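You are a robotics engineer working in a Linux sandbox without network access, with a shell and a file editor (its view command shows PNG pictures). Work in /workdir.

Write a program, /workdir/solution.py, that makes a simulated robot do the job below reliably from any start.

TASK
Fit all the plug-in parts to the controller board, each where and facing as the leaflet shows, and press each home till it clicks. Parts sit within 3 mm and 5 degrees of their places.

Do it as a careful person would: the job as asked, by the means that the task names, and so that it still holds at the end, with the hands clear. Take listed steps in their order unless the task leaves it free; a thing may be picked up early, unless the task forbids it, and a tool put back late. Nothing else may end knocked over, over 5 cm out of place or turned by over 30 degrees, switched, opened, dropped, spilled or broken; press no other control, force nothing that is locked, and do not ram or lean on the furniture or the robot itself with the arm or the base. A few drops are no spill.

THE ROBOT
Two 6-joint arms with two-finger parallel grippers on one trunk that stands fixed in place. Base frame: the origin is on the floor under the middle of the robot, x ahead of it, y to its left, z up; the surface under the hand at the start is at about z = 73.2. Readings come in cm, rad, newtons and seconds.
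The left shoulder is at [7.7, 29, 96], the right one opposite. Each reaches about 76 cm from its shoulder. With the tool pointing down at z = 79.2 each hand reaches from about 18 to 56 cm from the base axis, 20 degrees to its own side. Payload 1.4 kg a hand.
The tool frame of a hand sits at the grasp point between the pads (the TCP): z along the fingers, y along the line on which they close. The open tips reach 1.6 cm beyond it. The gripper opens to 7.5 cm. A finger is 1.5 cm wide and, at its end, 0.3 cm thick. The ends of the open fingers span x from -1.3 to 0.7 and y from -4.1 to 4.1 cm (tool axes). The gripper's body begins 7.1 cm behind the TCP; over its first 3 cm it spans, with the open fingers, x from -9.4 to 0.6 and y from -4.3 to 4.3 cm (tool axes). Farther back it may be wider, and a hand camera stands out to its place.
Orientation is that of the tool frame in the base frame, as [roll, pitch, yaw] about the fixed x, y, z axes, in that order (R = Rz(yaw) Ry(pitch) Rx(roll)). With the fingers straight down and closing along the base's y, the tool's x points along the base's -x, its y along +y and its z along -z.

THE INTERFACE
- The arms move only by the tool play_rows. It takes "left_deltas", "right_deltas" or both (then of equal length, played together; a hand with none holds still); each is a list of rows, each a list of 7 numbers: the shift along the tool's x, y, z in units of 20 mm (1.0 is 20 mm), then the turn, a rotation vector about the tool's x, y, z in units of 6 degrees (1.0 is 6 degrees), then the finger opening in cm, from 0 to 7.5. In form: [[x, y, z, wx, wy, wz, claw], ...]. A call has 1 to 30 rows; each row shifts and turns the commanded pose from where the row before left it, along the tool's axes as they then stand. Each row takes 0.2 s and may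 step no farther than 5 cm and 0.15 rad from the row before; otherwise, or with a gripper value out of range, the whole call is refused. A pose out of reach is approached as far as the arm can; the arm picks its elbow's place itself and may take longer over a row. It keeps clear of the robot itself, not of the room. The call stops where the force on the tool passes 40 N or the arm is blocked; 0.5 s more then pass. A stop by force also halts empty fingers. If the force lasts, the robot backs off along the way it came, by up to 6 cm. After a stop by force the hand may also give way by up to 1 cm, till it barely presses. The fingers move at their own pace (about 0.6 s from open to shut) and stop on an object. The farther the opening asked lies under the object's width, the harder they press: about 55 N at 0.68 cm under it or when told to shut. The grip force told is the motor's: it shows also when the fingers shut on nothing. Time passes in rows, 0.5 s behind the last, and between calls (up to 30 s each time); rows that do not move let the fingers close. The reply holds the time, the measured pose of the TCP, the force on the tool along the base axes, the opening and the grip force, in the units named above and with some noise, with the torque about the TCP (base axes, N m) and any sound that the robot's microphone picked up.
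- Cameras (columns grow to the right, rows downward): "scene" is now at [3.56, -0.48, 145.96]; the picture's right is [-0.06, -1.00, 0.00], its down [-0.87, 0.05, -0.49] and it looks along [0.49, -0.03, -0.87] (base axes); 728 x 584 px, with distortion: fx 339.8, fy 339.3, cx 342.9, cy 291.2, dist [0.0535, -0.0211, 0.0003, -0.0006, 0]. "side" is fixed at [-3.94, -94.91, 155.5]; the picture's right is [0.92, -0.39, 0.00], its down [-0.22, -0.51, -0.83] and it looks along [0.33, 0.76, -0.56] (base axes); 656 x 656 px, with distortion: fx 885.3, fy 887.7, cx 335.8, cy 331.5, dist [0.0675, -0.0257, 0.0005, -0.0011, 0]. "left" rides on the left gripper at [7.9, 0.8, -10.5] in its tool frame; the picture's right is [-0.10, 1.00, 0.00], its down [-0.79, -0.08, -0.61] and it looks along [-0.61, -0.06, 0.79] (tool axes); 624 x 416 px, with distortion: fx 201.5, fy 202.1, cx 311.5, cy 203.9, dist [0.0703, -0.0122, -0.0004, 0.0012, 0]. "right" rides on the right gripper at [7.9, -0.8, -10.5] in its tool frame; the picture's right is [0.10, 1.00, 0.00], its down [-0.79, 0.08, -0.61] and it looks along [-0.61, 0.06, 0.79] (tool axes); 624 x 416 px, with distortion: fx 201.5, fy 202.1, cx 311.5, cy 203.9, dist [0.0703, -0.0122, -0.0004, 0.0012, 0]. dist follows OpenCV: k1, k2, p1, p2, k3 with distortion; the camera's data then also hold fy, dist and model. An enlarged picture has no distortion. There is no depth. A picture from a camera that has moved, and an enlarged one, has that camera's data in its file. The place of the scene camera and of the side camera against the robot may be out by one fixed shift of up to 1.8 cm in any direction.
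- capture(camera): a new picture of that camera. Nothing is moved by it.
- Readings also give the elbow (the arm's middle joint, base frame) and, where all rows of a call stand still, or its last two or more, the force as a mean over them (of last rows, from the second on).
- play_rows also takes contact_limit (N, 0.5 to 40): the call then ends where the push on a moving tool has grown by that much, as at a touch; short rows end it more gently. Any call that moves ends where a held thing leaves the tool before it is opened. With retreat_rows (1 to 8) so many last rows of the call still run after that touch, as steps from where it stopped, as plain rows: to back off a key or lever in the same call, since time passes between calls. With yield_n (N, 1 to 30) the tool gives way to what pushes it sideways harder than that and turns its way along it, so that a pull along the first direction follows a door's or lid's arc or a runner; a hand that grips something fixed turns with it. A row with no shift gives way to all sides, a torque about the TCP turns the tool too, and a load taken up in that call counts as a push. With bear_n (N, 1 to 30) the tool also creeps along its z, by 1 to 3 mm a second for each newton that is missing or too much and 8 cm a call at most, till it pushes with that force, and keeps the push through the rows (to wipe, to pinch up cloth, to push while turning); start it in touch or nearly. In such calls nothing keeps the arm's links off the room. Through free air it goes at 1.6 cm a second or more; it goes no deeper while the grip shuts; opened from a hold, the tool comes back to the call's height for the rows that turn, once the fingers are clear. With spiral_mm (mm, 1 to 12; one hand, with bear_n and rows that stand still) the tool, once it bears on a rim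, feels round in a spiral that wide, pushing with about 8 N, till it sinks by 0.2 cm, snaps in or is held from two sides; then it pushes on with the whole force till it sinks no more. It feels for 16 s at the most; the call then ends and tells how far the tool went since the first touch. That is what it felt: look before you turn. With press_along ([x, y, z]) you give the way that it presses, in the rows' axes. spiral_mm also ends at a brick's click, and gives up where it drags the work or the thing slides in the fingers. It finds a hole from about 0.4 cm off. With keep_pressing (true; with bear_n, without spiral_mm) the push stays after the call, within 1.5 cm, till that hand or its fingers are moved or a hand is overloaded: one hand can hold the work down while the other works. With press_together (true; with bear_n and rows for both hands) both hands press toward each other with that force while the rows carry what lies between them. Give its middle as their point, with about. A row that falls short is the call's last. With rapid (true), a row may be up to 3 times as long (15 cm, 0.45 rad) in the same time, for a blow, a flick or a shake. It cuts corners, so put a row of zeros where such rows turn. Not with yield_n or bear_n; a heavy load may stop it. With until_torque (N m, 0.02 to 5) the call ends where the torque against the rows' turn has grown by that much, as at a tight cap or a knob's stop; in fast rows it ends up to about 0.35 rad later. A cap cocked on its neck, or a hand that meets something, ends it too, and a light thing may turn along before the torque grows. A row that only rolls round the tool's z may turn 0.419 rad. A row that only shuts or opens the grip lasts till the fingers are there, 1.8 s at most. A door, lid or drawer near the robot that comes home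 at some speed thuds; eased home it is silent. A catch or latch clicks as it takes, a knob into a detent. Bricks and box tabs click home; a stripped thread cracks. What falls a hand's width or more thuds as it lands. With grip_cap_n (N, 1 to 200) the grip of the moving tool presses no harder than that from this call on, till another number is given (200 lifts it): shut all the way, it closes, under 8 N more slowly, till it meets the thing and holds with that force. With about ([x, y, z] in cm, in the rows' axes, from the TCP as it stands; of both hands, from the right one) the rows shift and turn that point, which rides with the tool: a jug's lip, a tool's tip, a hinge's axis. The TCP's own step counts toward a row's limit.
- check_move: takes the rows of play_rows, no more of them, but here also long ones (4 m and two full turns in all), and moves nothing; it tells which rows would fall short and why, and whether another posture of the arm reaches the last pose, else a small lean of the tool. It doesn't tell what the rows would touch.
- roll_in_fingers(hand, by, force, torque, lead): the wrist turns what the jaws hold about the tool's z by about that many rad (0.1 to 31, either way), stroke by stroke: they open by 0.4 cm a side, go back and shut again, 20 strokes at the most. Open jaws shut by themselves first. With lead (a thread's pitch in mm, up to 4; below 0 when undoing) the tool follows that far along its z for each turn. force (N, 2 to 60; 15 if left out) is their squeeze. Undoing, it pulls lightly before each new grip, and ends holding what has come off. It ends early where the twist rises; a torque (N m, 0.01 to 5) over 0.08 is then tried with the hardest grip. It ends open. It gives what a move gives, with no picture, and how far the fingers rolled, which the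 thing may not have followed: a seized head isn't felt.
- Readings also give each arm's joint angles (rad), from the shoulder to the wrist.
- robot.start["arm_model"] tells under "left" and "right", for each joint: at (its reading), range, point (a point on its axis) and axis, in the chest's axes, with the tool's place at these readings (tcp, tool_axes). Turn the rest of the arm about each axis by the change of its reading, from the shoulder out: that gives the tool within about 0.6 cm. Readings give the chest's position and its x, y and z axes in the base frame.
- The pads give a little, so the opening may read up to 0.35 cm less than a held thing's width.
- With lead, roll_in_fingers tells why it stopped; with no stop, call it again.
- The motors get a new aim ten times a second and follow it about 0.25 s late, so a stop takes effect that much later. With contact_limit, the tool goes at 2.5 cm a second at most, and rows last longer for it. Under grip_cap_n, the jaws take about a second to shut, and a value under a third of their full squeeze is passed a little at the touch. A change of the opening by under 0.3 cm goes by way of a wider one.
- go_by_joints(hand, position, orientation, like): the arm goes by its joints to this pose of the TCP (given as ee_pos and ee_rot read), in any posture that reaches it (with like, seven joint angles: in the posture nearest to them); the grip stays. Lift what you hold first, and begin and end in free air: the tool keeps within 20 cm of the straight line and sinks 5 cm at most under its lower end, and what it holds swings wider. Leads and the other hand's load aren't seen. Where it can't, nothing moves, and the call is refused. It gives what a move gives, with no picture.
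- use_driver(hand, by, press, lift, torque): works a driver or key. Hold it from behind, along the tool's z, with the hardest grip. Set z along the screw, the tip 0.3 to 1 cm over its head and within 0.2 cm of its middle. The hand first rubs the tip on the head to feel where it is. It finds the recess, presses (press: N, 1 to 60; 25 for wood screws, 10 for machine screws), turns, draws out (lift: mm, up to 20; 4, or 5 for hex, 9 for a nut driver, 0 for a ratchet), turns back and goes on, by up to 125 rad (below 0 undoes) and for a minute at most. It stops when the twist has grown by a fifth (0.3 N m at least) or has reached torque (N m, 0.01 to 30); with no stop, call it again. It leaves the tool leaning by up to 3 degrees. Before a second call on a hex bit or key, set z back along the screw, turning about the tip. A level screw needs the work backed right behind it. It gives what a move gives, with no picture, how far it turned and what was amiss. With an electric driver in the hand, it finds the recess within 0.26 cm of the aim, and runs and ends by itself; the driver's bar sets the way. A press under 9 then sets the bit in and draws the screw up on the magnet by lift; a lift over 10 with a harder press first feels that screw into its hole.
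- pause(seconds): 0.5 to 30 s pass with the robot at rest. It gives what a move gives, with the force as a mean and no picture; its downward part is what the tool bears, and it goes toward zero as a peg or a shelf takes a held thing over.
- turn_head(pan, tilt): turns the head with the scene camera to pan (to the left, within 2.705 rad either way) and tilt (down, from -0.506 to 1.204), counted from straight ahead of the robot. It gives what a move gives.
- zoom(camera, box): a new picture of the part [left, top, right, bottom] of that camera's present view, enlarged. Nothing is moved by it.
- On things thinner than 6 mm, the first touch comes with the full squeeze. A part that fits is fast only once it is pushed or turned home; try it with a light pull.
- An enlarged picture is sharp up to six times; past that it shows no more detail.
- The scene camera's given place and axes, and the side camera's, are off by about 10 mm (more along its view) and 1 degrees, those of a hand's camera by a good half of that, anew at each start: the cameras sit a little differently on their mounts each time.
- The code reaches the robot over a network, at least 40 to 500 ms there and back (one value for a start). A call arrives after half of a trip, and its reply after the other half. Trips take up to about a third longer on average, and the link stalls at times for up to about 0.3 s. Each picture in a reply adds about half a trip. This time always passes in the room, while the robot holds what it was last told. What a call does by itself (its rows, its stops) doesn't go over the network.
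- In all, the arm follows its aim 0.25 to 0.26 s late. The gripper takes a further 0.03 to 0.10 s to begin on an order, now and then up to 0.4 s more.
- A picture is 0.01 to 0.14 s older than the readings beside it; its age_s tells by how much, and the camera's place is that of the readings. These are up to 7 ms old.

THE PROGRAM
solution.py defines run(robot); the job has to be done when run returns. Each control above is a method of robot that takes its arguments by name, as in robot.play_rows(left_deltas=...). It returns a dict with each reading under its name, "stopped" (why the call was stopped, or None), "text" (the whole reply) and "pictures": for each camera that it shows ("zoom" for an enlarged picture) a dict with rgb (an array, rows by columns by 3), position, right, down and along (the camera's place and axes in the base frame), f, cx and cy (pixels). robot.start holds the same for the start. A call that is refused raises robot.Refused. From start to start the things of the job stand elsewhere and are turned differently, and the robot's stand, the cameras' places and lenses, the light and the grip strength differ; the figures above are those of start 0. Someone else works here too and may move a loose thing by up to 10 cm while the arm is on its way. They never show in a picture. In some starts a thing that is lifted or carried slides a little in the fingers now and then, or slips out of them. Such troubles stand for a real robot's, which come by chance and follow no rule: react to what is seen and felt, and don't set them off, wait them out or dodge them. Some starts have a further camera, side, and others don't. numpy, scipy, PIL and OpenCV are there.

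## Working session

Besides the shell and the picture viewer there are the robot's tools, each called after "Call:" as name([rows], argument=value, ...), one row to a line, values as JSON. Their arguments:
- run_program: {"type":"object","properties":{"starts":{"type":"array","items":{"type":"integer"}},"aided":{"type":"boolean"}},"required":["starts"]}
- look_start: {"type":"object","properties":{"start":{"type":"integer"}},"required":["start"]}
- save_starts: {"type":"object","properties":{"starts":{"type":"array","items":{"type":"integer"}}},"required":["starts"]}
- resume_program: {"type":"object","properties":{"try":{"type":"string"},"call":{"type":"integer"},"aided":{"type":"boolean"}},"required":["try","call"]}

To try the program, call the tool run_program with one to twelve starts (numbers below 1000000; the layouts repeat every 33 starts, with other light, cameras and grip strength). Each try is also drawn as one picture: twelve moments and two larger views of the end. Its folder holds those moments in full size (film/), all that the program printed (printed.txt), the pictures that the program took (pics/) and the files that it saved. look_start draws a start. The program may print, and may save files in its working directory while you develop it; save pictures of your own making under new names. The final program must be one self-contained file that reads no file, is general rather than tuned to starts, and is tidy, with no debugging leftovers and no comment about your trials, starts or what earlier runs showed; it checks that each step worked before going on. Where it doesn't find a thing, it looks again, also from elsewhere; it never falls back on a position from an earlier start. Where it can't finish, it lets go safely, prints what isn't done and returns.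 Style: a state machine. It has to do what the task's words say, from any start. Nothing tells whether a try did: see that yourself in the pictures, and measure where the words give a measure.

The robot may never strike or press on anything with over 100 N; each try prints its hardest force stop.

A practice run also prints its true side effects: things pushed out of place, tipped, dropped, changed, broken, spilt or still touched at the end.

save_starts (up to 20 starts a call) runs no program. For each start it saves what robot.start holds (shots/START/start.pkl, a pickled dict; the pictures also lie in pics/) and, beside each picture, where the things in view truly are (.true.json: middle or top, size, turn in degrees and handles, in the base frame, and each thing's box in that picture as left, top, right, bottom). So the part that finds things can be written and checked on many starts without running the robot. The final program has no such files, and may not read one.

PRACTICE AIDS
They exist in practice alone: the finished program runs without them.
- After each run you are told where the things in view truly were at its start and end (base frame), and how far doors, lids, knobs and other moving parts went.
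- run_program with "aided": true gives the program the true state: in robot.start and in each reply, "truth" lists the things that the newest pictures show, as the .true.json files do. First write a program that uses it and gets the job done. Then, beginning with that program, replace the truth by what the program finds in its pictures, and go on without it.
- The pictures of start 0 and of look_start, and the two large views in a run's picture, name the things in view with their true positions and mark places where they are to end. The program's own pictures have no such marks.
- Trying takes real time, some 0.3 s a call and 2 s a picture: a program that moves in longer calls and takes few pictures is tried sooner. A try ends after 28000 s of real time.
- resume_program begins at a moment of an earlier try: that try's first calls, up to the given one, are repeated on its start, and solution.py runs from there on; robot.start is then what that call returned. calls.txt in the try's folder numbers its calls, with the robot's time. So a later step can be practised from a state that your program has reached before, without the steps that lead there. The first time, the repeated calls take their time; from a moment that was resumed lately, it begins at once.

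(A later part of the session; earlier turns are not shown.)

Call:
run_program(starts=[200,201,202,203,204,205,206,207,208,209,210,211])

```text
start 200: the program ran to its end; ended at 1156 s after 715 calls; force stops 0; side effects: none; picture: runs/050_start200/film.png
truly, at the start (base frame, cm): stepper driver middle [34.1, 14.2, 75.1], turned -3.0 degrees; stepper driver middle [22.0, 36.4, 74.3], turned 17.0 degrees; stepper driver middle [62.7, 23.5, 74.3], turned -39.0 degrees; stepper driver middle [25.9, -5.5, 74.3], turned -142.0 degrees; processor module middle [28.3, 13.8, 74.4], turned -155.0 degrees; relay middle [47.8, 15.8, 74.9], turned 116.0 degrees; memory card middle [44.8, 33.0, 75.0], turned -90.0 degrees; terminal plug middle [51.9, 0.9, 74.2], turned -121.0 degrees; terminal plug middle [26.1, -0.8, 74.2], turned -51.0 degrees; terminal plug middle [48.7, -27.1, 74.2], turned -46.0 degrees; flat fuse middle [20.8, -10.4, 73.4], turned 72.0 degrees; flat fuse middle [46.8, -33.2, 73.4], turned 29.0 degrees; fan bridge middle [40.1, -8.9, 74.8], turned -1.0 degrees; controller board leaflet middle [65.3, -4.7, 86.5], turned -88.0 degrees; nozzle pack middle [37.5, 49.5, 74.1], turned -170.0 degrees; scrap tray middle [40.5, -46.0, 74.6], turned -90.0 degrees
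truly, at the end (base frame, cm): stepper driver middle [41.1, 5.5, 76.6], turned -90.0 degrees; stepper driver middle [41.1, 8.5, 76.6], turned -90.0 degrees; stepper driver middle [41.1, 2.5, 76.6], turned -90.0 degrees; stepper driver middle [41.1, -0.5, 76.6], turned -90.0 degrees; processor module middle [37.1, 9.0, 76.4], turned -90.0 degrees; relay middle [37.1, 3.2, 77.1], turned -90.0 degrees; memory card middle [37.1, -1.8, 76.8], turned -90.0 degrees; terminal plug middle [32.8, 10.6, 76.5], turned -90.0 degrees; terminal plug middle [32.8, 7.4, 76.5], turned -90.0 degrees; terminal plug middle [32.8, 4.5, 76.6], turned -90.0 degrees; flat fuse middle [32.9, 1.0, 76.4], turned -90.0 degrees; flat fuse middle [32.9, -2.4, 76.4], turned 90.0 degrees; fan bridge middle [41.1, 4.0, 77.5], turned -90.0 degrees; nozzle pack middle [37.5, 49.5, 74.1], turned -170.0 degrees; scrap tray middle [40.5, -46.0, 74.6], turned -90.0 degrees; teal spares box lid flap middle [37.0, 61.0, 73.3], turned to 0.0 degrees (shut 90.0, open 0.0)
truly, parts that move: teal spares box lid flap turns from 90 (shut) to 0 (open) degrees: 0 at the start, 0 to 0 on the way, 0 at the end; teal spares box lid turns from 90 (shut) to 0 (open) degrees: -0 at the start, -0 to -0 on the way, -0 at the end; teal spares box right lid wing turns from 90 (shut) to 0 (open) degrees: 0 at the start, 0 to 0 on the way, 0 at the end
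Setback: no way to pick up the red fuse
Setback: no way to pick up the red fuse
Setback: the blue driver isn't where it was
Setback: the blue driver is out of reach this way
Setback: the blue driver isn't where it was
Fitted the blue driver (X).
Fitted the blue driver (Y).
Fitted the blue driver (Z).
Fitted the purple driver (E).
Fitted the processor (CPU).
Fitted the relay (HEAT).
Fitted the card (CARD).
Fitted the green plug (POWER).
Fitted the orange plug (BED).
Fitted the grey plug (FAN).
Setback: the red fuse is out of reach this way
Setback: the red fuse is out of reach this way
Fitted the red fuse (10 A).
Fitted the green fuse (30 A).
Fitted the bridge (posts).

start 201: the program ran to its end; ended at 2262 s after 1102 calls; force stops 0; side effects: cb bridge on the floor; picture: runs/050_start201/film.png
truly, at the start (base frame, cm): stepper driver middle [30.2, -4.4, 74.3], turned 18.0 degrees; stepper driver middle [62.0, 19.0, 74.3], turned 68.0 degrees; stepper driver middle [43.6, -1.2, 75.3], turned 16.0 degrees; stepper driver middle [56.6, 0.6, 74.0], turned 162.0 degrees; processor module middle [37.9, 29.8, 74.1], turned -112.0 degrees; relay middle [57.9, 6.6, 74.9], turned -4.0 degrees; memory card middle [54.8, 23.0, 75.0], turned -90.0 degrees; terminal plug middle [33.0, -24.2, 74.2], turned -87.0 degrees; terminal plug middle [58.5, -33.5, 74.2], turned 53.0 degrees; terminal plug middle [63.9, -37.7, 74.2], turned 72.0 degrees; flat fuse middle [29.6, -38.7, 73.4], turned -51.0 degrees; flat fuse middle [38.3, -2.9, 73.4], turned 122.0 degrees; fan bridge middle [51.3, -15.8, 74.9], turned 34.0 degrees
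truly, at the end (base frame, cm): stepper driver middle [51.1, -4.5, 76.6], turned -91.0 degrees; stepper driver middle [51.1, -7.5, 76.6], turned -90.0 degrees; stepper driver middle [51.1, -1.5, 76.6], turned -91.0 degrees; stepper driver middle [51.1, -10.5, 76.6], turned -90.0 degrees; processor module middle [47.1, -1.0, 76.4], turned -90.0 degrees; relay middle [47.1, -6.8, 77.1], turned -90.0 degrees; memory card middle [47.1, -11.8, 76.8], turned -90.0 degrees; terminal plug middle [42.8, 0.6, 76.5], turned -90.0 degrees; terminal plug middle [42.8, -2.6, 76.6], turned -91.0 degrees; terminal plug middle [42.8, -5.5, 76.6], turned -90.0 degrees; flat fuse middle [42.9, -9.0, 76.4], turned 90.0 degrees; flat fuse middle [42.9, -12.4, 76.4], turned -90.0 degrees; fan bridge middle [34.3, 0.8, 2.4], turned -56.0 degrees; teal spares box right lid wing middle [36.8, 59.5, 73.3], turned to 0.0 degrees (shut 90.0, open 0.0); teal spares box lid flap middle [47.0, 51.0, 73.3], turned to 0.0 degrees (shut 90.0, open 0.0); nozzle pack middle [47.5, 39.5, 74.1], turned -170.0 degrees
truly, parts that move: teal spares box right lid wing turns from 90 (shut) to 0 (open) degrees: 0 at the start, 0 to 0 on the way, 0 at the end; teal spares box lid flap turns from 90 (shut) to 0 (open) degrees: 0 at the start, 0 to 0 on the way, 0 at the end; teal spares box left lid wing turns from 90 (shut) to 0 (open) degrees: 0 at the start, 0 to 0 on the way, 0 at the end; teal spares box lid turns from 90 (shut) to 0 (open) degrees: -0 at the start, -0 to -0 on the way, -0 at the end
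Setback: the fingers don't get round the blue driver
Setback: the fingers don't get round the blue driver
Fitted the blue driver (X).
Fitted the blue driver (Y).
Fitted the blue driver (Z).
Fitted the purple driver (E).
Fitted the processor (CPU).
Fitted the relay (HEAT).
Fitted the card (CARD).
Fitted the green plug (POWER).
Fitted the orange plug (BED).
Fitted the grey plug (FAN).
Fitted the red fuse (10 A).
Fitted the green fuse (30 A).
Setback: the bridge isn't in the fingers as it should be
Setback: the bridge has slipped
Not done: the bridge (posts).

start 202: the program ran to its end; ended at 1392 s after 786 calls; force stops 0; side effects: none; picture: runs/050_start202/film.png
truly, at the start (base frame, cm): stepper driver middle [35.3, 1.3, 74.3], turned 40.0 degrees; stepper driver middle [59.6, 2.6, 74.3], turned 129.0 degrees; stepper driver middle [37.9, 33.2, 74.2], turned -120.0 degrees; stepper driver middle [41.9, -2.4, 75.3], turned -96.0 degrees; processor module middle [64.4, 33.2, 74.1], turned 89.0 degrees; relay middle [39.3, 12.8, 74.0], turned -121.0 degrees; memory card middle [54.8, 28.0, 75.0], turned -90.0 degrees; terminal plug middle [56.8, -8.8, 74.2], turned -63.0 degrees; terminal plug middle [33.5, -7.3, 74.2], turned -19.0 degrees; terminal plug middle [41.6, -14.7, 74.2], turned -61.0 degrees; flat fuse middle [34.1, -18.7, 73.4], turned 24.0 degrees; flat fuse middle [54.5, 5.8, 74.2], turned -77.0 degrees; fan bridge middle [57.5, -21.9, 75.2], turned 100.0 degrees; nozzle pack middle [47.5, 44.5, 74.1], turned -170.0 degrees
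truly, at the end (base frame, cm): stepper driver middle [51.1, 3.5, 76.6], turned -89.0 degrees; stepper driver middle [51.1, -2.5, 76.6], turned -90.0 degrees; stepper driver middle [51.1, 0.5, 76.6], turned -90.0 degrees; stepper driver middle [51.1, -5.5, 76.6], turned -90.0 degrees; processor module middle [47.1, 4.0, 76.3], turned -90.0 degrees; relay middle [47.1, -1.9, 77.1], turned -90.0 degrees; memory card middle [47.1, -6.8, 76.8], turned -89.0 degrees; terminal plug middle [42.8, 5.6, 76.5], turned -89.0 degrees; terminal plug middle [42.8, 2.4, 76.5], turned -90.0 degrees; terminal plug middle [42.8, -0.5, 76.5], turned -91.0 degrees; flat fuse middle [42.9, -4.0, 76.4], turned 90.0 degrees; flat fuse middle [42.9, -7.5, 76.4], turned -90.0 degrees; fan bridge middle [51.1, -1.0, 77.6], turned 90.0 degrees; teal spares box right lid wing middle [36.8, 64.5, 73.3], turned to 0.0 degrees (shut 90.0, open 0.0); nozzle pack middle [47.5, 44.5, 74.1], turned -170.0 degrees; teal spares box lid flap middle [47.0, 56.0, 73.3], turned to 0.0 degrees (shut 90.0, open 0.0)
truly, parts that move: teal spares box right lid wing turns from 90 (shut) to 0 (open) degrees: 0 at the start, 0 to 0 on the way, 0 at the end; teal spares box lid flap turns from 90 (shut) to 0 (open) degrees: 0 at the start, 0 to 0 on the way, 0 at the end; teal spares box left lid wing turns from 90 (shut) to 0 (open) degrees: 0 at the start, 0 to 0 on the way, 0 at the end
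Setback: the green fuse isn't in the fingers as it should be
Setback: the green fuse has slipped
Fitted the blue driver (X).
Fitted the blue driver (Y).
Fitted the blue driver (Z).
Fitted the purple driver (E).
Fitted the processor (CPU).
Fitted the relay (HEAT).
Fitted the card (CARD).
Fitted the green plug (POWER).
Fitted the orange plug (BED).
Fitted the grey plug (FAN).
Fitted the red fuse (10 A).
Fitted the green fuse (30 A).
Fitted the bridge (posts).

start 203: the program ran to its end; ended at 1177 s after 649 calls; force stops 0; side effects: none; picture: runs/050_start203/film.png
truly, at the start (base frame, cm): stepper driver middle [34.6, 2.1, 75.3], turned -91.0 degrees; stepper driver middle [49.8, -10.5, 74.3], turned 44.0 degrees; stepper driver middle [26.0, -6.2, 74.3], turned 37.0 degrees; stepper driver middle [34.9, -10.9, 75.1], turned -37.0 degrees; processor module middle [44.7, 12.6, 74.1], turned 13.0 degrees; relay middle [50.0, 3.0, 74.9], turned -114.0 degrees; memory card middle [44.8, 28.0, 75.0], turned -90.0 degrees; terminal plug middle [22.6, 4.3, 74.2], turned -160.0 degrees; terminal plug middle [21.8, -31.1, 74.2], turned 152.0 degrees; terminal plug middle [25.6, -16.5, 74.2], turned -18.0 degrees; flat fuse middle [52.0, -30.7, 73.4], turned -35.0 degrees; flat fuse middle [19.5, -19.4, 73.4], turned -28.0 degrees; fan bridge middle [44.1, -26.0, 75.8], turned -90.0 degrees; controller board leaflet middle [66.7, 2.4, 86.5], turned -80.0 degrees; scrap tray middle [40.5, -51.0, 74.6], turned -90.0 degrees
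truly, at the end (base frame, cm): stepper driver middle [41.1, 3.5, 76.6], turned -90.0 degrees; stepper driver middle [41.1, 0.5, 76.6], turned -90.0 degrees; stepper driver middle [41.1, -2.5, 76.6], turned -89.0 degrees; stepper driver middle [41.1, -5.5, 76.6], turned -90.0 degrees; processor module middle [37.1, 4.0, 76.4], turned -90.0 degrees; relay middle [37.1, -1.8, 77.1], turned -90.0 degrees; memory card middle [37.1, -6.8, 76.8], turned -90.0 degrees; terminal plug middle [32.8, 5.6, 76.5], turned -90.0 degrees; terminal plug middle [32.8, 2.4, 76.6], turned -90.0 degrees; terminal plug middle [32.8, -0.5, 76.5], turned -90.0 degrees; flat fuse middle [32.9, -4.0, 76.4], turned -90.0 degrees; flat fuse middle [32.9, -7.4, 76.4], turned -90.0 degrees; fan bridge middle [41.1, -1.0, 77.6], turned -90.0 degrees; scrap tray middle [40.5, -51.0, 74.6], turned -90.0 degrees; nozzle pack middle [37.5, 44.5, 74.1], turned -170.0 degrees; teal spares box right lid wing middle [26.8, 64.5, 73.3], turned to 0.0 degrees (shut 90.0, open 0.0)
truly, parts that move: teal spares box lid flap turns from 90 (shut) to 0 (open) degrees: 0 at the start, 0 to 0 on the way, 0 at the end; teal spares box right lid wing turns from 90 (shut) to 0 (open) degrees: 0 at the start, 0 to 0 on the way, 0 at the end
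Fitted the blue driver (X).
Fitted the blue driver (Y).
Fitted the blue driver (Z).
Fitted the purple driver (E).
Fitted the processor (CPU).
Fitted the relay (HEAT).
Fitted the card (CARD).
Fitted the green plug (POWER).
Fitted the orange plug (BED).
Fitted the grey plug (FAN).
Fitted the red fuse (10 A).
Fitted the green fuse (30 A).
Fitted the bridge (posts).

start 204: the program ran to its end; ended at 1151 s after 824 calls; force stops 0; side effects: none; picture: runs/050_start204/film.png
truly, at the start (base frame, cm): stepper driver middle [32.0, 28.2, 74.3], turned 0.0 degrees; stepper driver middle [36.3, 3.0, 75.4], turned 59.0 degrees; stepper driver middle [30.7, -11.4, 74.3], turned -107.0 degrees; stepper driver middle [57.4, -8.5, 74.3], turned -8.0 degrees; processor module middle [53.5, -3.0, 74.1], turned -163.0 degrees; relay middle [23.9, 22.6, 74.9], turned -13.0 degrees; memory card middle [49.8, 23.0, 75.0], turned -90.0 degrees; terminal plug middle [60.2, -36.5, 74.2], turned 114.0 degrees; terminal plug middle [55.0, -17.3, 74.2], turned 14.0 degrees; terminal plug middle [27.7, -35.4, 74.2], turned -6.0 degrees; flat fuse middle [39.9, -41.6, 73.4], turned -94.0 degrees; flat fuse middle [42.6, 3.7, 74.2], turned 2.0 degrees; fan bridge middle [49.1, -31.0, 75.8], turned -90.0 degrees; nozzle pack middle [42.5, 39.5, 74.1], turned -170.0 degrees; controller board leaflet middle [70.9, -5.6, 86.5], turned -88.0 degrees; scrap tray middle [45.5, -56.0, 74.6], turned -90.0 degrees
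truly, at the end (base frame, cm): stepper driver middle [46.1, -7.5, 76.6], turned -91.0 degrees; stepper driver middle [46.1, -4.5, 76.6], turned -91.0 degrees; stepper driver middle [46.1, -1.5, 76.6], turned -90.0 degrees; stepper driver middle [46.1, -10.5, 76.6], turned -90.0 degrees; processor module middle [42.1, -1.0, 76.3], turned -90.0 degrees; relay middle [42.2, -6.8, 77.1], turned -90.0 degrees; memory card middle [42.1, -11.8, 76.8], turned -89.0 degrees; terminal plug middle [37.8, 0.6, 76.5], turned -90.0 degrees; terminal plug middle [37.8, -2.6, 76.5], turned -90.0 degrees; terminal plug middle [37.8, -5.5, 76.5], turned -90.0 degrees; flat fuse middle [37.9, -9.0, 76.4], turned 90.0 degrees; flat fuse middle [37.9, -12.4, 76.4], turned -90.0 degrees; fan bridge middle [46.1, -6.0, 77.6], turned 90.0 degrees; teal spares box right lid wing middle [31.8, 59.5, 73.3], turned to 0.0 degrees (shut 90.0, open 0.0); teal spares box lid flap middle [42.0, 51.0, 73.3], turned to 0.0 degrees (shut 90.0, open 0.0); nozzle pack middle [42.5, 39.5, 74.1], turned -170.0 degrees
truly, parts that move: teal spares box right lid wing turns from 90 (shut) to 0 (open) degrees: 0 at the start, 0 to 0 on the way, 0 at the end; teal spares box lid flap turns from 90 (shut) to 0 (open) degrees: 0 at the start, 0 to 0 on the way, 0 at the end
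Fitted the blue driver (X).
Fitted the blue driver (Y).
Fitted the blue driver (Z).
Fitted the purple driver (E).
Fitted the processor (CPU).
Fitted the relay (HEAT).
Fitted the card (CARD).
Fitted the green plug (POWER).
Fitted the orange plug (BED).
Fitted the grey plug (FAN).
Fitted the red fuse (10 A).
Setback: the green fuse doesn't click
Fitted the green fuse (30 A).
Fitted the bridge (posts).

start 205: the program ran to its end; ended at 1198 s after 744 calls; force stops 0; side effects: none; picture: runs/050_start205/film.png
truly, at the start (base frame, cm): stepper driver middle [40.7, 12.1, 75.3], turned 166.0 degrees; stepper driver middle [31.2, 19.5, 74.3], turned -58.0 degrees; stepper driver middle [38.8, 5.5, 75.3], turned -6.0 degrees; stepper driver middle [27.0, 29.7, 74.3], turned 79.0 degrees; processor module middle [25.3, 35.4, 74.1], turned -50.0 degrees; relay middle [30.0, 8.6, 74.9], turned -70.0 degrees; memory card middle [49.8, 33.0, 75.0], turned -90.0 degrees; terminal plug middle [25.5, -6.5, 74.2], turned 127.0 degrees; terminal plug middle [53.2, -17.2, 74.2], turned -175.0 degrees; terminal plug middle [56.1, -33.7, 74.0], turned 99.0 degrees; flat fuse middle [58.1, -28.0, 73.4], turned 162.0 degrees; flat fuse middle [26.8, -1.4, 73.4], turned 167.0 degrees; fan bridge middle [49.4, -7.2, 75.5], turned 177.0 degrees; scrap tray middle [45.5, -46.0, 74.6], turned -90.0 degrees
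truly, at the end (base frame, cm): stepper driver middle [46.1, 2.5, 76.6], turned -90.0 degrees; stepper driver middle [46.1, 8.5, 76.6], turned -90.0 degrees; stepper driver middle [46.1, 5.5, 76.6], turned -90.0 degrees; stepper driver middle [46.1, -0.5, 76.6], turned -89.0 degrees; processor module middle [42.1, 9.0, 76.4], turned -90.0 degrees; relay middle [42.1, 3.1, 77.1], turned -91.0 degrees; memory card middle [42.1, -1.8, 76.8], turned -90.0 degrees; terminal plug middle [37.7, 10.6, 76.5], turned -91.0 degrees; terminal plug middle [37.8, 7.4, 76.5], turned -90.0 degrees; terminal plug middle [37.8, 4.5, 76.5], turned -90.0 degrees; flat fuse middle [37.9, 1.0, 76.4], turned 90.0 degrees; flat fuse middle [37.9, -2.4, 76.4], turned -90.0 degrees; fan bridge middle [46.1, 4.0, 77.6], turned -90.0 degrees; nozzle pack middle [42.5, 49.5, 74.1], turned -170.0 degrees; scrap tray middle [45.5, -46.0, 74.6], turned -90.0 degrees; teal spares box right lid wing middle [31.8, 69.5, 73.3], turned to 0.0 degrees (shut 90.0, open 0.0)
truly, parts that move: teal spares box lid flap turns from 90 (shut) to 0 (open) degrees: 0 at the start, 0 to 0 on the way, 0 at the end; teal spares box right lid wing turns from 90 (shut) to 0 (open) degrees: 0 at the start, 0 to 0 on the way, 0 at the end
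Setback: the fingers have slipped off the blue driver
Fitted the blue driver (X).
Fitted the blue driver (Y).
Fitted the blue driver (Z).
Fitted the purple driver (E).
Fitted the processor (CPU).
Fitted the relay (HEAT).
Fitted the card (CARD).
Fitted the green plug (POWER).
Fitted the orange plug (BED).
Fitted the grey plug (FAN).
Fitted the red fuse (10 A).
Fitted the green fuse (30 A).
Fitted the bridge (posts).

start 206: the program ran to its end; ended at 1644 s after 813 calls; force stops 1, the hardest at 40 N; side effects: none; picture: runs/050_start206/film.png
truly, at the start (base frame, cm): stepper driver middle [33.5, 11.9, 74.3], turned -43.0 degrees; stepper driver middle [55.6, 1.4, 74.3], turned -151.0 degrees; stepper driver middle [46.1, 8.5, 75.3], turned -145.0 degrees; stepper driver middle [38.6, 3.8, 75.3], turned 14.0 degrees; processor module middle [28.0, 11.5, 74.1], turned -177.0 degrees; relay middle [55.1, -10.6, 74.9], turned -26.0 degrees; memory card middle [49.8, 28.0, 75.0], turned -90.0 degrees; terminal plug middle [64.1, -25.0, 74.2], turned 3.0 degrees; terminal plug middle [45.6, -35.9, 74.2], turned 10.0 degrees; terminal plug middle [55.4, -5.8, 74.2], turned 92.0 degrees; flat fuse middle [34.0, -24.4, 73.4], turned -25.0 degrees; flat fuse middle [28.6, -14.6, 73.4], turned -78.0 degrees; fan bridge middle [49.1, -26.0, 75.8], turned -90.0 degrees; nozzle pack middle [42.5, 44.5, 74.1], turned -170.0 degrees; controller board leaflet middle [70.4, 0.8, 86.5], turned -96.0 degrees; scrap tray middle [45.5, -51.0, 74.6], turned -90.0 degrees
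truly, at the end (base frame, cm): stepper driver middle [46.1, 3.5, 76.6], turned -90.0 degrees; stepper driver middle [46.1, -2.5, 76.6], turned -91.0 degrees; stepper driver middle [46.1, 0.5, 76.5], turned -90.0 degrees; stepper driver middle [46.1, -5.5, 76.6], turned -91.0 degrees; processor module middle [42.1, 4.0, 76.3], turned -90.0 degrees; relay middle [42.1, -1.8, 77.1], turned -90.0 degrees; memory card middle [42.1, -6.8, 76.8], turned -90.0 degrees; terminal plug middle [37.8, 5.6, 76.5], turned -90.0 degrees; terminal plug middle [37.8, 2.4, 76.5], turned -90.0 degrees; terminal plug middle [37.8, -0.5, 76.5], turned -90.0 degrees; flat fuse middle [37.9, -4.0, 76.4], turned -90.0 degrees; flat fuse middle [37.9, -7.4, 76.4], turned 90.0 degrees; fan bridge middle [46.1, -1.0, 77.6], turned -90.0 degrees; nozzle pack middle [42.5, 44.5, 74.1], turned -170.0 degrees; teal spares box right lid wing middle [31.8, 64.5, 73.3], turned to 0.0 degrees (shut 90.0, open 0.0); teal spares box lid flap middle [42.0, 56.0, 73.3], turned to 0.0 degrees (shut 90.0, open 0.0)
truly, parts that move: teal spares box right lid wing turns from 90 (shut) to 0 (open) degrees: 0 at the start, 0 to 0 on the way, 0 at the end; teal spares box lid flap turns from 90 (shut) to 0 (open) degrees: 0 at the start, 0 to 0 on the way, 0 at the end
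Setback: the fingers don't get round the purple driver
Setback: the fingers missed the purple driver
Setback: the fingers have slipped off the purple driver
Setback: the fingers have slipped off the purple driver
Fitted the blue driver (X).
Fitted the blue driver (Y).
Fitted the blue driver (Z).
Fitted the purple driver (E).
Fitted the processor (CPU).
Fitted the relay (HEAT).
Fitted the card (CARD).
Fitted the green plug (POWER).
Fitted the orange plug (BED).
Fitted the grey plug (FAN).
Fitted the red fuse (10 A).
Fitted the green fuse (30 A).
Fitted the bridge (posts).

start 207: the program ran to its end; ended at 2429 s after 1627 calls; force stops 1, the hardest at 40 N; side effects: none; picture: runs/050_start207/film.png
truly, at the start (base frame, cm): stepper driver middle [55.1, 24.5, 74.0], turned 31.0 degrees; stepper driver middle [41.2, -19.2, 74.3], turned 155.0 degrees; stepper driver middle [38.8, -15.7, 74.0], turned 166.0 degrees; stepper driver middle [36.7, -7.6, 74.3], turned -63.0 degrees; processor module middle [39.5, 16.5, 74.1], turned -71.0 degrees; relay middle [61.3, -10.1, 74.9], turned 13.0 degrees; memory card middle [59.8, 18.0, 75.0], turned -90.0 degrees; terminal plug middle [44.3, -33.8, 74.2], turned -59.0 degrees; terminal plug middle [35.2, -39.1, 74.2], turned -6.0 degrees; terminal plug middle [35.6, -44.1, 74.2], turned -166.0 degrees; flat fuse middle [39.7, -28.3, 73.4], turned 72.0 degrees; flat fuse middle [40.4, -3.2, 73.4], turned -82.0 degrees; fan bridge middle [59.1, -36.0, 75.8], turned -90.0 degrees; nozzle pack middle [52.5, 34.5, 74.1], turned -170.0 degrees
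truly, at the end (base frame, cm): stepper driver middle [56.1, -6.5, 76.5], turned -90.0 degrees; stepper driver middle [56.1, -9.5, 76.6], turned -90.0 degrees; stepper driver middle [56.1, -12.5, 76.6], turned -90.0 degrees; stepper driver middle [56.1, -15.5, 76.6], turned -90.0 degrees; processor module middle [52.1, -6.0, 76.4], turned -90.0 degrees; relay middle [52.1, -11.8, 77.1], turned -90.0 degrees; memory card middle [38.5, -11.0, 73.3], turned 179.0 degrees; terminal plug middle [47.8, -4.4, 76.6], turned -90.0 degrees; terminal plug middle [47.7, -7.6, 76.5], turned -90.0 degrees; terminal plug middle [47.8, -10.5, 76.5], turned -90.0 degrees; flat fuse middle [47.9, -14.0, 76.4], turned 90.0 degrees; flat fuse middle [47.9, -17.4, 76.4], turned 90.0 degrees; fan bridge middle [56.1, -11.0, 77.6], turned -90.0 degrees; teal spares box right lid wing middle [41.8, 54.5, 73.3], turned to 0.0 degrees (shut 90.0, open 0.0); teal spares box right back ear middle [40.7, 64.2, 73.3], turned to 0.0 degrees (shut 90.0, open 0.0); teal spares box lid flap middle [52.0, 46.0, 73.3], turned to 0.0 degrees (shut 90.0, open 0.0)
truly, parts that move: teal spares box right lid wing turns from 90 (shut) to 0 (open) degrees: 0 at the start, 0 to 0 on the way, 0 at the end; teal spares box right back ear turns from 90 (shut) to 0 (open) degrees: 0 at the start, 0 to 0 on the way, 0 at the end; teal spares box lid flap turns from 90 (shut) to 0 (open) degrees: 0 at the start, 0 to 0 on the way, 0 at the end; teal spares box lid turns from 90 (shut) to 0 (open) degrees: -0 at the start, -0 to -0 on the way, -0 at the end
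Fitted the blue driver (X).
Setback: the blue driver isn't where it was
Fitted the blue driver (Y).
Fitted the blue driver (Z).
Fitted the purple driver (E).
Fitted the processor (CPU).
Fitted the relay (HEAT).
Fitted the green plug (POWER).
Fitted the orange plug (BED).
Fitted the grey plug (FAN).
Fitted the red fuse (10 A).
Fitted the green fuse (30 A).
Fitted the bridge (posts).
Not done: the card (CARD).

start 208: the program ran to its end; ended at 994 s after 656 calls; force stops 0; side effects: none; picture: runs/050_start208/film.png
truly, at the start (base frame, cm): stepper driver middle [21.6, 23.8, 74.3], turned -166.0 degrees; stepper driver middle [50.5, 29.9, 74.3], turned -111.0 degrees; stepper driver middle [48.8, -6.9, 74.3], turned 118.0 degrees; stepper driver middle [35.5, -16.3, 75.1], turned 142.0 degrees; processor module middle [24.2, 11.9, 74.1], turned 67.0 degrees; relay middle [57.9, 18.6, 74.9], turned 12.0 degrees; memory card middle [44.8, 23.0, 75.0], turned -90.0 degrees; terminal plug middle [29.4, -45.9, 74.3], turned 103.0 degrees; terminal plug middle [50.3, -19.3, 74.2], turned 40.0 degrees; terminal plug middle [34.6, -43.0, 74.2], turned -111.0 degrees; flat fuse middle [51.7, -11.2, 73.4], turned -92.0 degrees; flat fuse middle [29.4, -26.8, 73.4], turned -125.0 degrees; fan bridge middle [22.4, -15.9, 75.2], turned -69.0 degrees; scrap tray middle [40.5, -56.0, 74.6], turned -90.0 degrees; controller board leaflet middle [65.2, -6.4, 86.5], turned -86.0 degrees; nozzle pack middle [37.5, 39.5, 74.1], turned -170.0 degrees
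truly, at the end (base frame, cm): stepper driver middle [41.1, -7.5, 76.6], turned -90.0 degrees; stepper driver middle [41.1, -4.5, 76.6], turned -90.0 degrees; stepper driver middle [41.1, -1.5, 76.6], turned -90.0 degrees; stepper driver middle [41.1, -10.5, 76.6], turned -91.0 degrees; processor module middle [37.1, -1.0, 76.4], turned -90.0 degrees; relay middle [37.1, -6.8, 77.1], turned -91.0 degrees; memory card middle [37.1, -11.8, 76.8], turned -90.0 degrees; terminal plug middle [32.8, 0.6, 76.5], turned -91.0 degrees; terminal plug middle [32.8, -2.6, 76.6], turned -90.0 degrees; terminal plug middle [32.8, -5.5, 76.5], turned -90.0 degrees; flat fuse middle [32.9, -9.0, 76.4], turned 90.0 degrees; flat fuse middle [32.9, -12.4, 76.4], turned -90.0 degrees; fan bridge middle [41.1, -6.0, 77.6], turned 90.0 degrees; teal spares box right lid wing middle [26.8, 59.5, 73.3], turned to 0.0 degrees (shut 90.0, open 0.0); teal spares box lid flap middle [37.0, 51.0, 73.3], turned to 0.0 degrees (shut 90.0, open 0.0); nozzle pack middle [37.5, 39.5, 74.1], turned -170.0 degrees
truly, parts that move: teal spares box lid flap turns from 90 (shut) to 0 (open) degrees: 0 at the start, 0 to 0 on the way, 0 at the end; teal spares box lid turns from 90 (shut) to 0 (open) degrees: -0 at the start, -0 to -0 on the way, -0 at the end; teal spares box right lid wing turns from 90 (shut) to 0 (open) degrees: 0 at the start, 0 to 0 on the way, 0 at the end; teal spares box left lid wing turns from 90 (shut) to 0 (open) degrees: 0 at the start, 0 to 0 on the way, 0 at the end
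Fitted the blue driver (X).
Fitted the blue driver (Y).
Fitted the blue driver (Z).
Fitted the purple driver (E).
Fitted the processor (CPU).
Fitted the relay (HEAT).
Fitted the card (CARD).
Fitted the green plug (POWER).
Fitted the orange plug (BED).
Fitted the grey plug (FAN).
Fitted the red fuse (10 A).
Fitted the green fuse (30 A).
Fitted the bridge (posts).

start 209: the program ran to its end; ended at 1320 s after 848 calls; force stops 0; side effects: none; picture: runs/050_start209/film.png
truly, at the start (base frame, cm): stepper driver middle [43.4, 13.7, 74.0], turned -42.0 degrees; stepper driver middle [58.2, 8.0, 74.3], turned -47.0 degrees; stepper driver middle [38.6, 13.1, 74.3], turned 83.0 degrees; stepper driver middle [57.2, -13.1, 74.3], turned 11.0 degrees; processor module middle [32.9, 34.8, 74.1], turned 101.0 degrees; relay middle [59.7, -0.6, 74.9], turned -176.0 degrees; memory card middle [54.8, 28.0, 75.0], turned -90.0 degrees; terminal plug middle [58.6, -24.6, 74.2], turned 131.0 degrees; terminal plug middle [35.2, 4.2, 74.2], turned -93.0 degrees; terminal plug middle [34.6, -13.9, 74.2], turned 177.0 degrees; flat fuse middle [58.3, -7.4, 73.4], turned -69.0 degrees; flat fuse middle [35.8, -34.1, 74.1], turned -1.0 degrees; fan bridge middle [47.4, 0.3, 76.0], turned 180.0 degrees; nozzle pack middle [47.5, 44.5, 74.1], turned -170.0 degrees; teal spares box lid flap middle [47.0, 56.0, 73.3], turned to 0.0 degrees (shut 90.0, open 0.0); controller board leaflet middle [75.5, 7.1, 86.5], turned -100.0 degrees
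truly, at the end (base frame, cm): stepper driver middle [51.1, 0.5, 76.6], turned -90.0 degrees; stepper driver middle [51.1, 3.5, 76.6], turned -90.0 degrees; stepper driver middle [51.1, -2.5, 76.6], turned -90.0 degrees; stepper driver middle [51.1, -5.5, 76.6], turned -90.0 degrees; processor module middle [47.1, 4.0, 76.4], turned -90.0 degrees; relay middle [47.1, -1.8, 77.1], turned -90.0 degrees; memory card middle [47.1, -6.8, 76.8], turned -89.0 degrees; terminal plug middle [42.8, 5.6, 76.5], turned -90.0 degrees; terminal plug middle [42.8, 2.4, 76.5], turned -90.0 degrees; terminal plug middle [42.8, -0.5, 76.5], turned -90.0 degrees; flat fuse middle [42.9, -4.0, 76.4], turned 90.0 degrees; flat fuse middle [42.9, -7.4, 76.4], turned -90.0 degrees; fan bridge middle [51.1, -1.0, 77.6], turned -90.0 degrees; teal spares box right lid wing middle [36.8, 64.5, 73.3], turned to 0.0 degrees (shut 90.0, open 0.0); nozzle pack middle [47.5, 44.5, 74.1], turned -170.0 degrees; teal spares box lid flap middle [47.0, 56.0, 73.3], turned to 0.0 degrees (shut 90.0, open 0.0)
truly, parts that move: teal spares box lid flap turns from 90 (shut) to 0 (open) degrees: 0 at the start, 0 to 0 on the way, 0 at the end; teal spares box right lid wing turns from 90 (shut) to 0 (open) degrees: 0 at the start, 0 to 0 on the way, 0 at the end
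Setback: the fingers have slipped off the bridge
Setback: the fingers missed the blue driver
Fitted the blue driver (X).
Fitted the blue driver (Y).
Fitted the blue driver (Z).
Fitted the purple driver (E).
Fitted the processor (CPU).
Fitted the relay (HEAT).
Fitted the card (CARD).
Fitted the green plug (POWER).
Fitted the orange plug (BED).
Fitted the grey plug (FAN).
Fitted the red fuse (10 A).
Fitted the green fuse (30 A).
Fitted the bridge (posts).

start 210: the program ran to its end; ended at 1167 s after 728 calls; force stops 0; side effects: none; picture: runs/050_start210/film.png
truly, at the start (base frame, cm): stepper driver middle [42.5, 2.2, 75.3], turned -140.0 degrees; stepper driver middle [29.7, 18.6, 74.3], turned -172.0 degrees; stepper driver middle [29.4, -16.1, 74.3], turned 176.0 degrees; stepper driver middle [42.2, 31.7, 73.9], turned -90.0 degrees; processor module middle [31.2, -7.4, 74.1], turned 63.0 degrees; relay middle [56.6, -4.8, 74.9], turned -13.0 degrees; memory card middle [49.8, 23.0, 75.0], turned -90.0 degrees; terminal plug middle [57.7, -10.8, 74.2], turned -89.0 degrees; terminal plug middle [57.4, -15.6, 74.2], turned 90.0 degrees; terminal plug middle [28.1, -26.6, 74.2], turned -101.0 degrees; flat fuse middle [28.7, -8.8, 73.4], turned -86.0 degrees; flat fuse middle [52.2, -16.1, 73.4], turned -61.0 degrees; fan bridge middle [49.1, -31.0, 75.8], turned -90.0 degrees; nozzle pack middle [42.5, 39.5, 74.1], turned -170.0 degrees; controller board leaflet middle [72.2, -4.9, 86.5], turned -95.0 degrees; scrap tray middle [45.5, -56.0, 74.6], turned -90.0 degrees
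truly, at the end (base frame, cm): stepper driver middle [46.1, -1.5, 76.6], turned -90.0 degrees; stepper driver middle [46.1, -4.5, 76.6], turned -90.0 degrees; stepper driver middle [46.1, -7.5, 76.6], turned -90.0 degrees; stepper driver middle [46.1, -10.5, 76.6], turned -90.0 degrees; processor module middle [42.1, -1.0, 76.3], turned -90.0 degrees; relay middle [42.1, -6.8, 77.1], turned -90.0 degrees; memory card middle [42.1, -11.8, 76.8], turned -90.0 degrees; terminal plug middle [37.8, 0.6, 76.5], turned -90.0 degrees; terminal plug middle [37.8, -2.6, 76.5], turned -89.0 degrees; terminal plug middle [37.8, -5.5, 76.5], turned -90.0 degrees; flat fuse middle [37.9, -9.0, 76.4], turned 90.0 degrees; flat fuse middle [37.9, -12.4, 76.4], turned 90.0 degrees; fan bridge middle [46.1, -6.0, 77.5], turned 90.0 degrees; teal spares box right lid wing middle [31.8, 59.5, 73.3], turned to 0.0 degrees (shut 90.0, open 0.0); teal spares box lid flap middle [42.0, 51.0, 73.3], turned to 0.0 degrees (shut 90.0, open 0.0); nozzle pack middle [42.5, 39.5, 74.1], turned -170.0 degrees
truly, parts that move: teal spares box lid flap turns from 90 (shut) to 0 (open) degrees: 0 at the start, 0 to 0 on the way, 0 at the end; teal spares box lid turns from 90 (shut) to 0 (open) degrees: -0 at the start, -0 to -0 on the way, -0 at the end; teal spares box right lid wing turns from 90 (shut) to 0 (open) degrees: 0 at the start, 0 to 0 on the way, 0 at the end
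Fitted the blue driver (X).
Fitted the blue driver (Y).
Fitted the blue driver (Z).
Fitted the purple driver (E).
Fitted the processor (CPU).
Fitted the relay (HEAT).
Fitted the card (CARD).
Fitted the green plug (POWER).
Setback: the orange plug is out of reach this way
Fitted the orange plug (BED).
Fitted the grey plug (FAN).
Fitted the red fuse (10 A).
Fitted the green fuse (30 A).
Fitted the bridge (posts).

start 211: the program ran to its end; ended at 1389 s after 964 calls; force stops 0; side effects: none; picture: runs/050_start211/film.png
truly, at the start (base frame, cm): stepper driver middle [49.5, 35.2, 74.3], turned -36.0 degrees; stepper driver middle [62.3, 21.9, 74.3], turned -37.0 degrees; stepper driver middle [58.2, 21.4, 74.3], turned 62.0 degrees; stepper driver middle [53.3, -9.0, 74.3], turned -63.0 degrees; processor module middle [39.7, 9.5, 74.6], turned 175.0 degrees; relay middle [58.6, 36.7, 74.7], turned -47.0 degrees; memory card middle [49.8, 28.0, 75.0], turned -90.0 degrees; terminal plug middle [25.0, -7.2, 74.2], turned -174.0 degrees; terminal plug middle [53.5, 4.8, 74.2], turned -125.0 degrees; terminal plug middle [39.2, -12.6, 74.2], turned 4.0 degrees; flat fuse middle [54.1, -14.4, 73.4], turned -170.0 degrees; flat fuse middle [31.4, -14.7, 73.4], turned 125.0 degrees; fan bridge middle [40.3, -41.1, 75.2], turned 167.0 degrees; nozzle pack middle [42.5, 44.5, 74.1], turned -170.0 degrees; teal spares box lid flap middle [42.0, 56.0, 73.3], turned to 0.0 degrees (shut 90.0, open 0.0); teal spares box right lid wing middle [31.8, 64.5, 73.3], turned to 0.0 degrees (shut 90.0, open 0.0)
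truly, at the end (base frame, cm): stepper driver middle [46.1, 3.5, 76.6], turned -90.0 degrees; stepper driver middle [46.1, -2.5, 76.6], turned -90.0 degrees; stepper driver middle [46.1, 0.5, 76.6], turned -90.0 degrees; stepper driver middle [46.1, -5.5, 76.6], turned -90.0 degrees; processor module middle [42.1, 4.0, 76.4], turned -90.0 degrees; relay middle [42.1, -1.8, 77.1], turned -90.0 degrees; memory card middle [42.1, -6.8, 76.8], turned -90.0 degrees; terminal plug middle [37.8, 5.6, 76.6], turned -90.0 degrees; terminal plug middle [37.7, 2.4, 76.5], turned -90.0 degrees; terminal plug middle [37.8, -0.5, 76.5], turned -90.0 degrees; flat fuse middle [37.9, -4.0, 76.4], turned 90.0 degrees; flat fuse middle [37.9, -7.4, 76.4], turned 90.0 degrees; fan bridge middle [46.1, -1.0, 77.5], turned 90.0 degrees; nozzle pack middle [42.5, 44.5, 74.1], turned -170.0 degrees; teal spares box right lid wing middle [31.8, 64.5, 73.3], turned to 0.0 degrees (shut 90.0, open 0.0); teal spares box lid flap middle [42.0, 56.0, 73.3], turned to 0.0 degrees (shut 90.0, open 0.0)
truly, parts that move: teal spares box lid flap turns from 90 (shut) to 0 (open) degrees: 0 at the start, 0 to 0 on the way, 0 at the end; teal spares box right lid wing turns from 90 (shut) to 0 (open) degrees: 0 at the start, 0 to 0 on the way, 0 at the end; teal spares box left lid wing turns from 90 (shut) to 0 (open) degrees: 0 at the start, 0 to 0 on the way, 0 at the end
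Fitted the blue driver (X).
Fitted the blue driver (Y).
Setback: the blue driver doesn't find its socket
Fitted the blue driver (Z).
Fitted the purple driver (E).
Fitted the processor (CPU).
Fitted the relay (HEAT).
Fitted the card (CARD).
Fitted the green plug (POWER).
Fitted the orange plug (BED).
Fitted the grey plug (FAN).
Fitted the red fuse (10 A).
Fitted the green fuse (30 A).
Fitted the bridge (posts).
```

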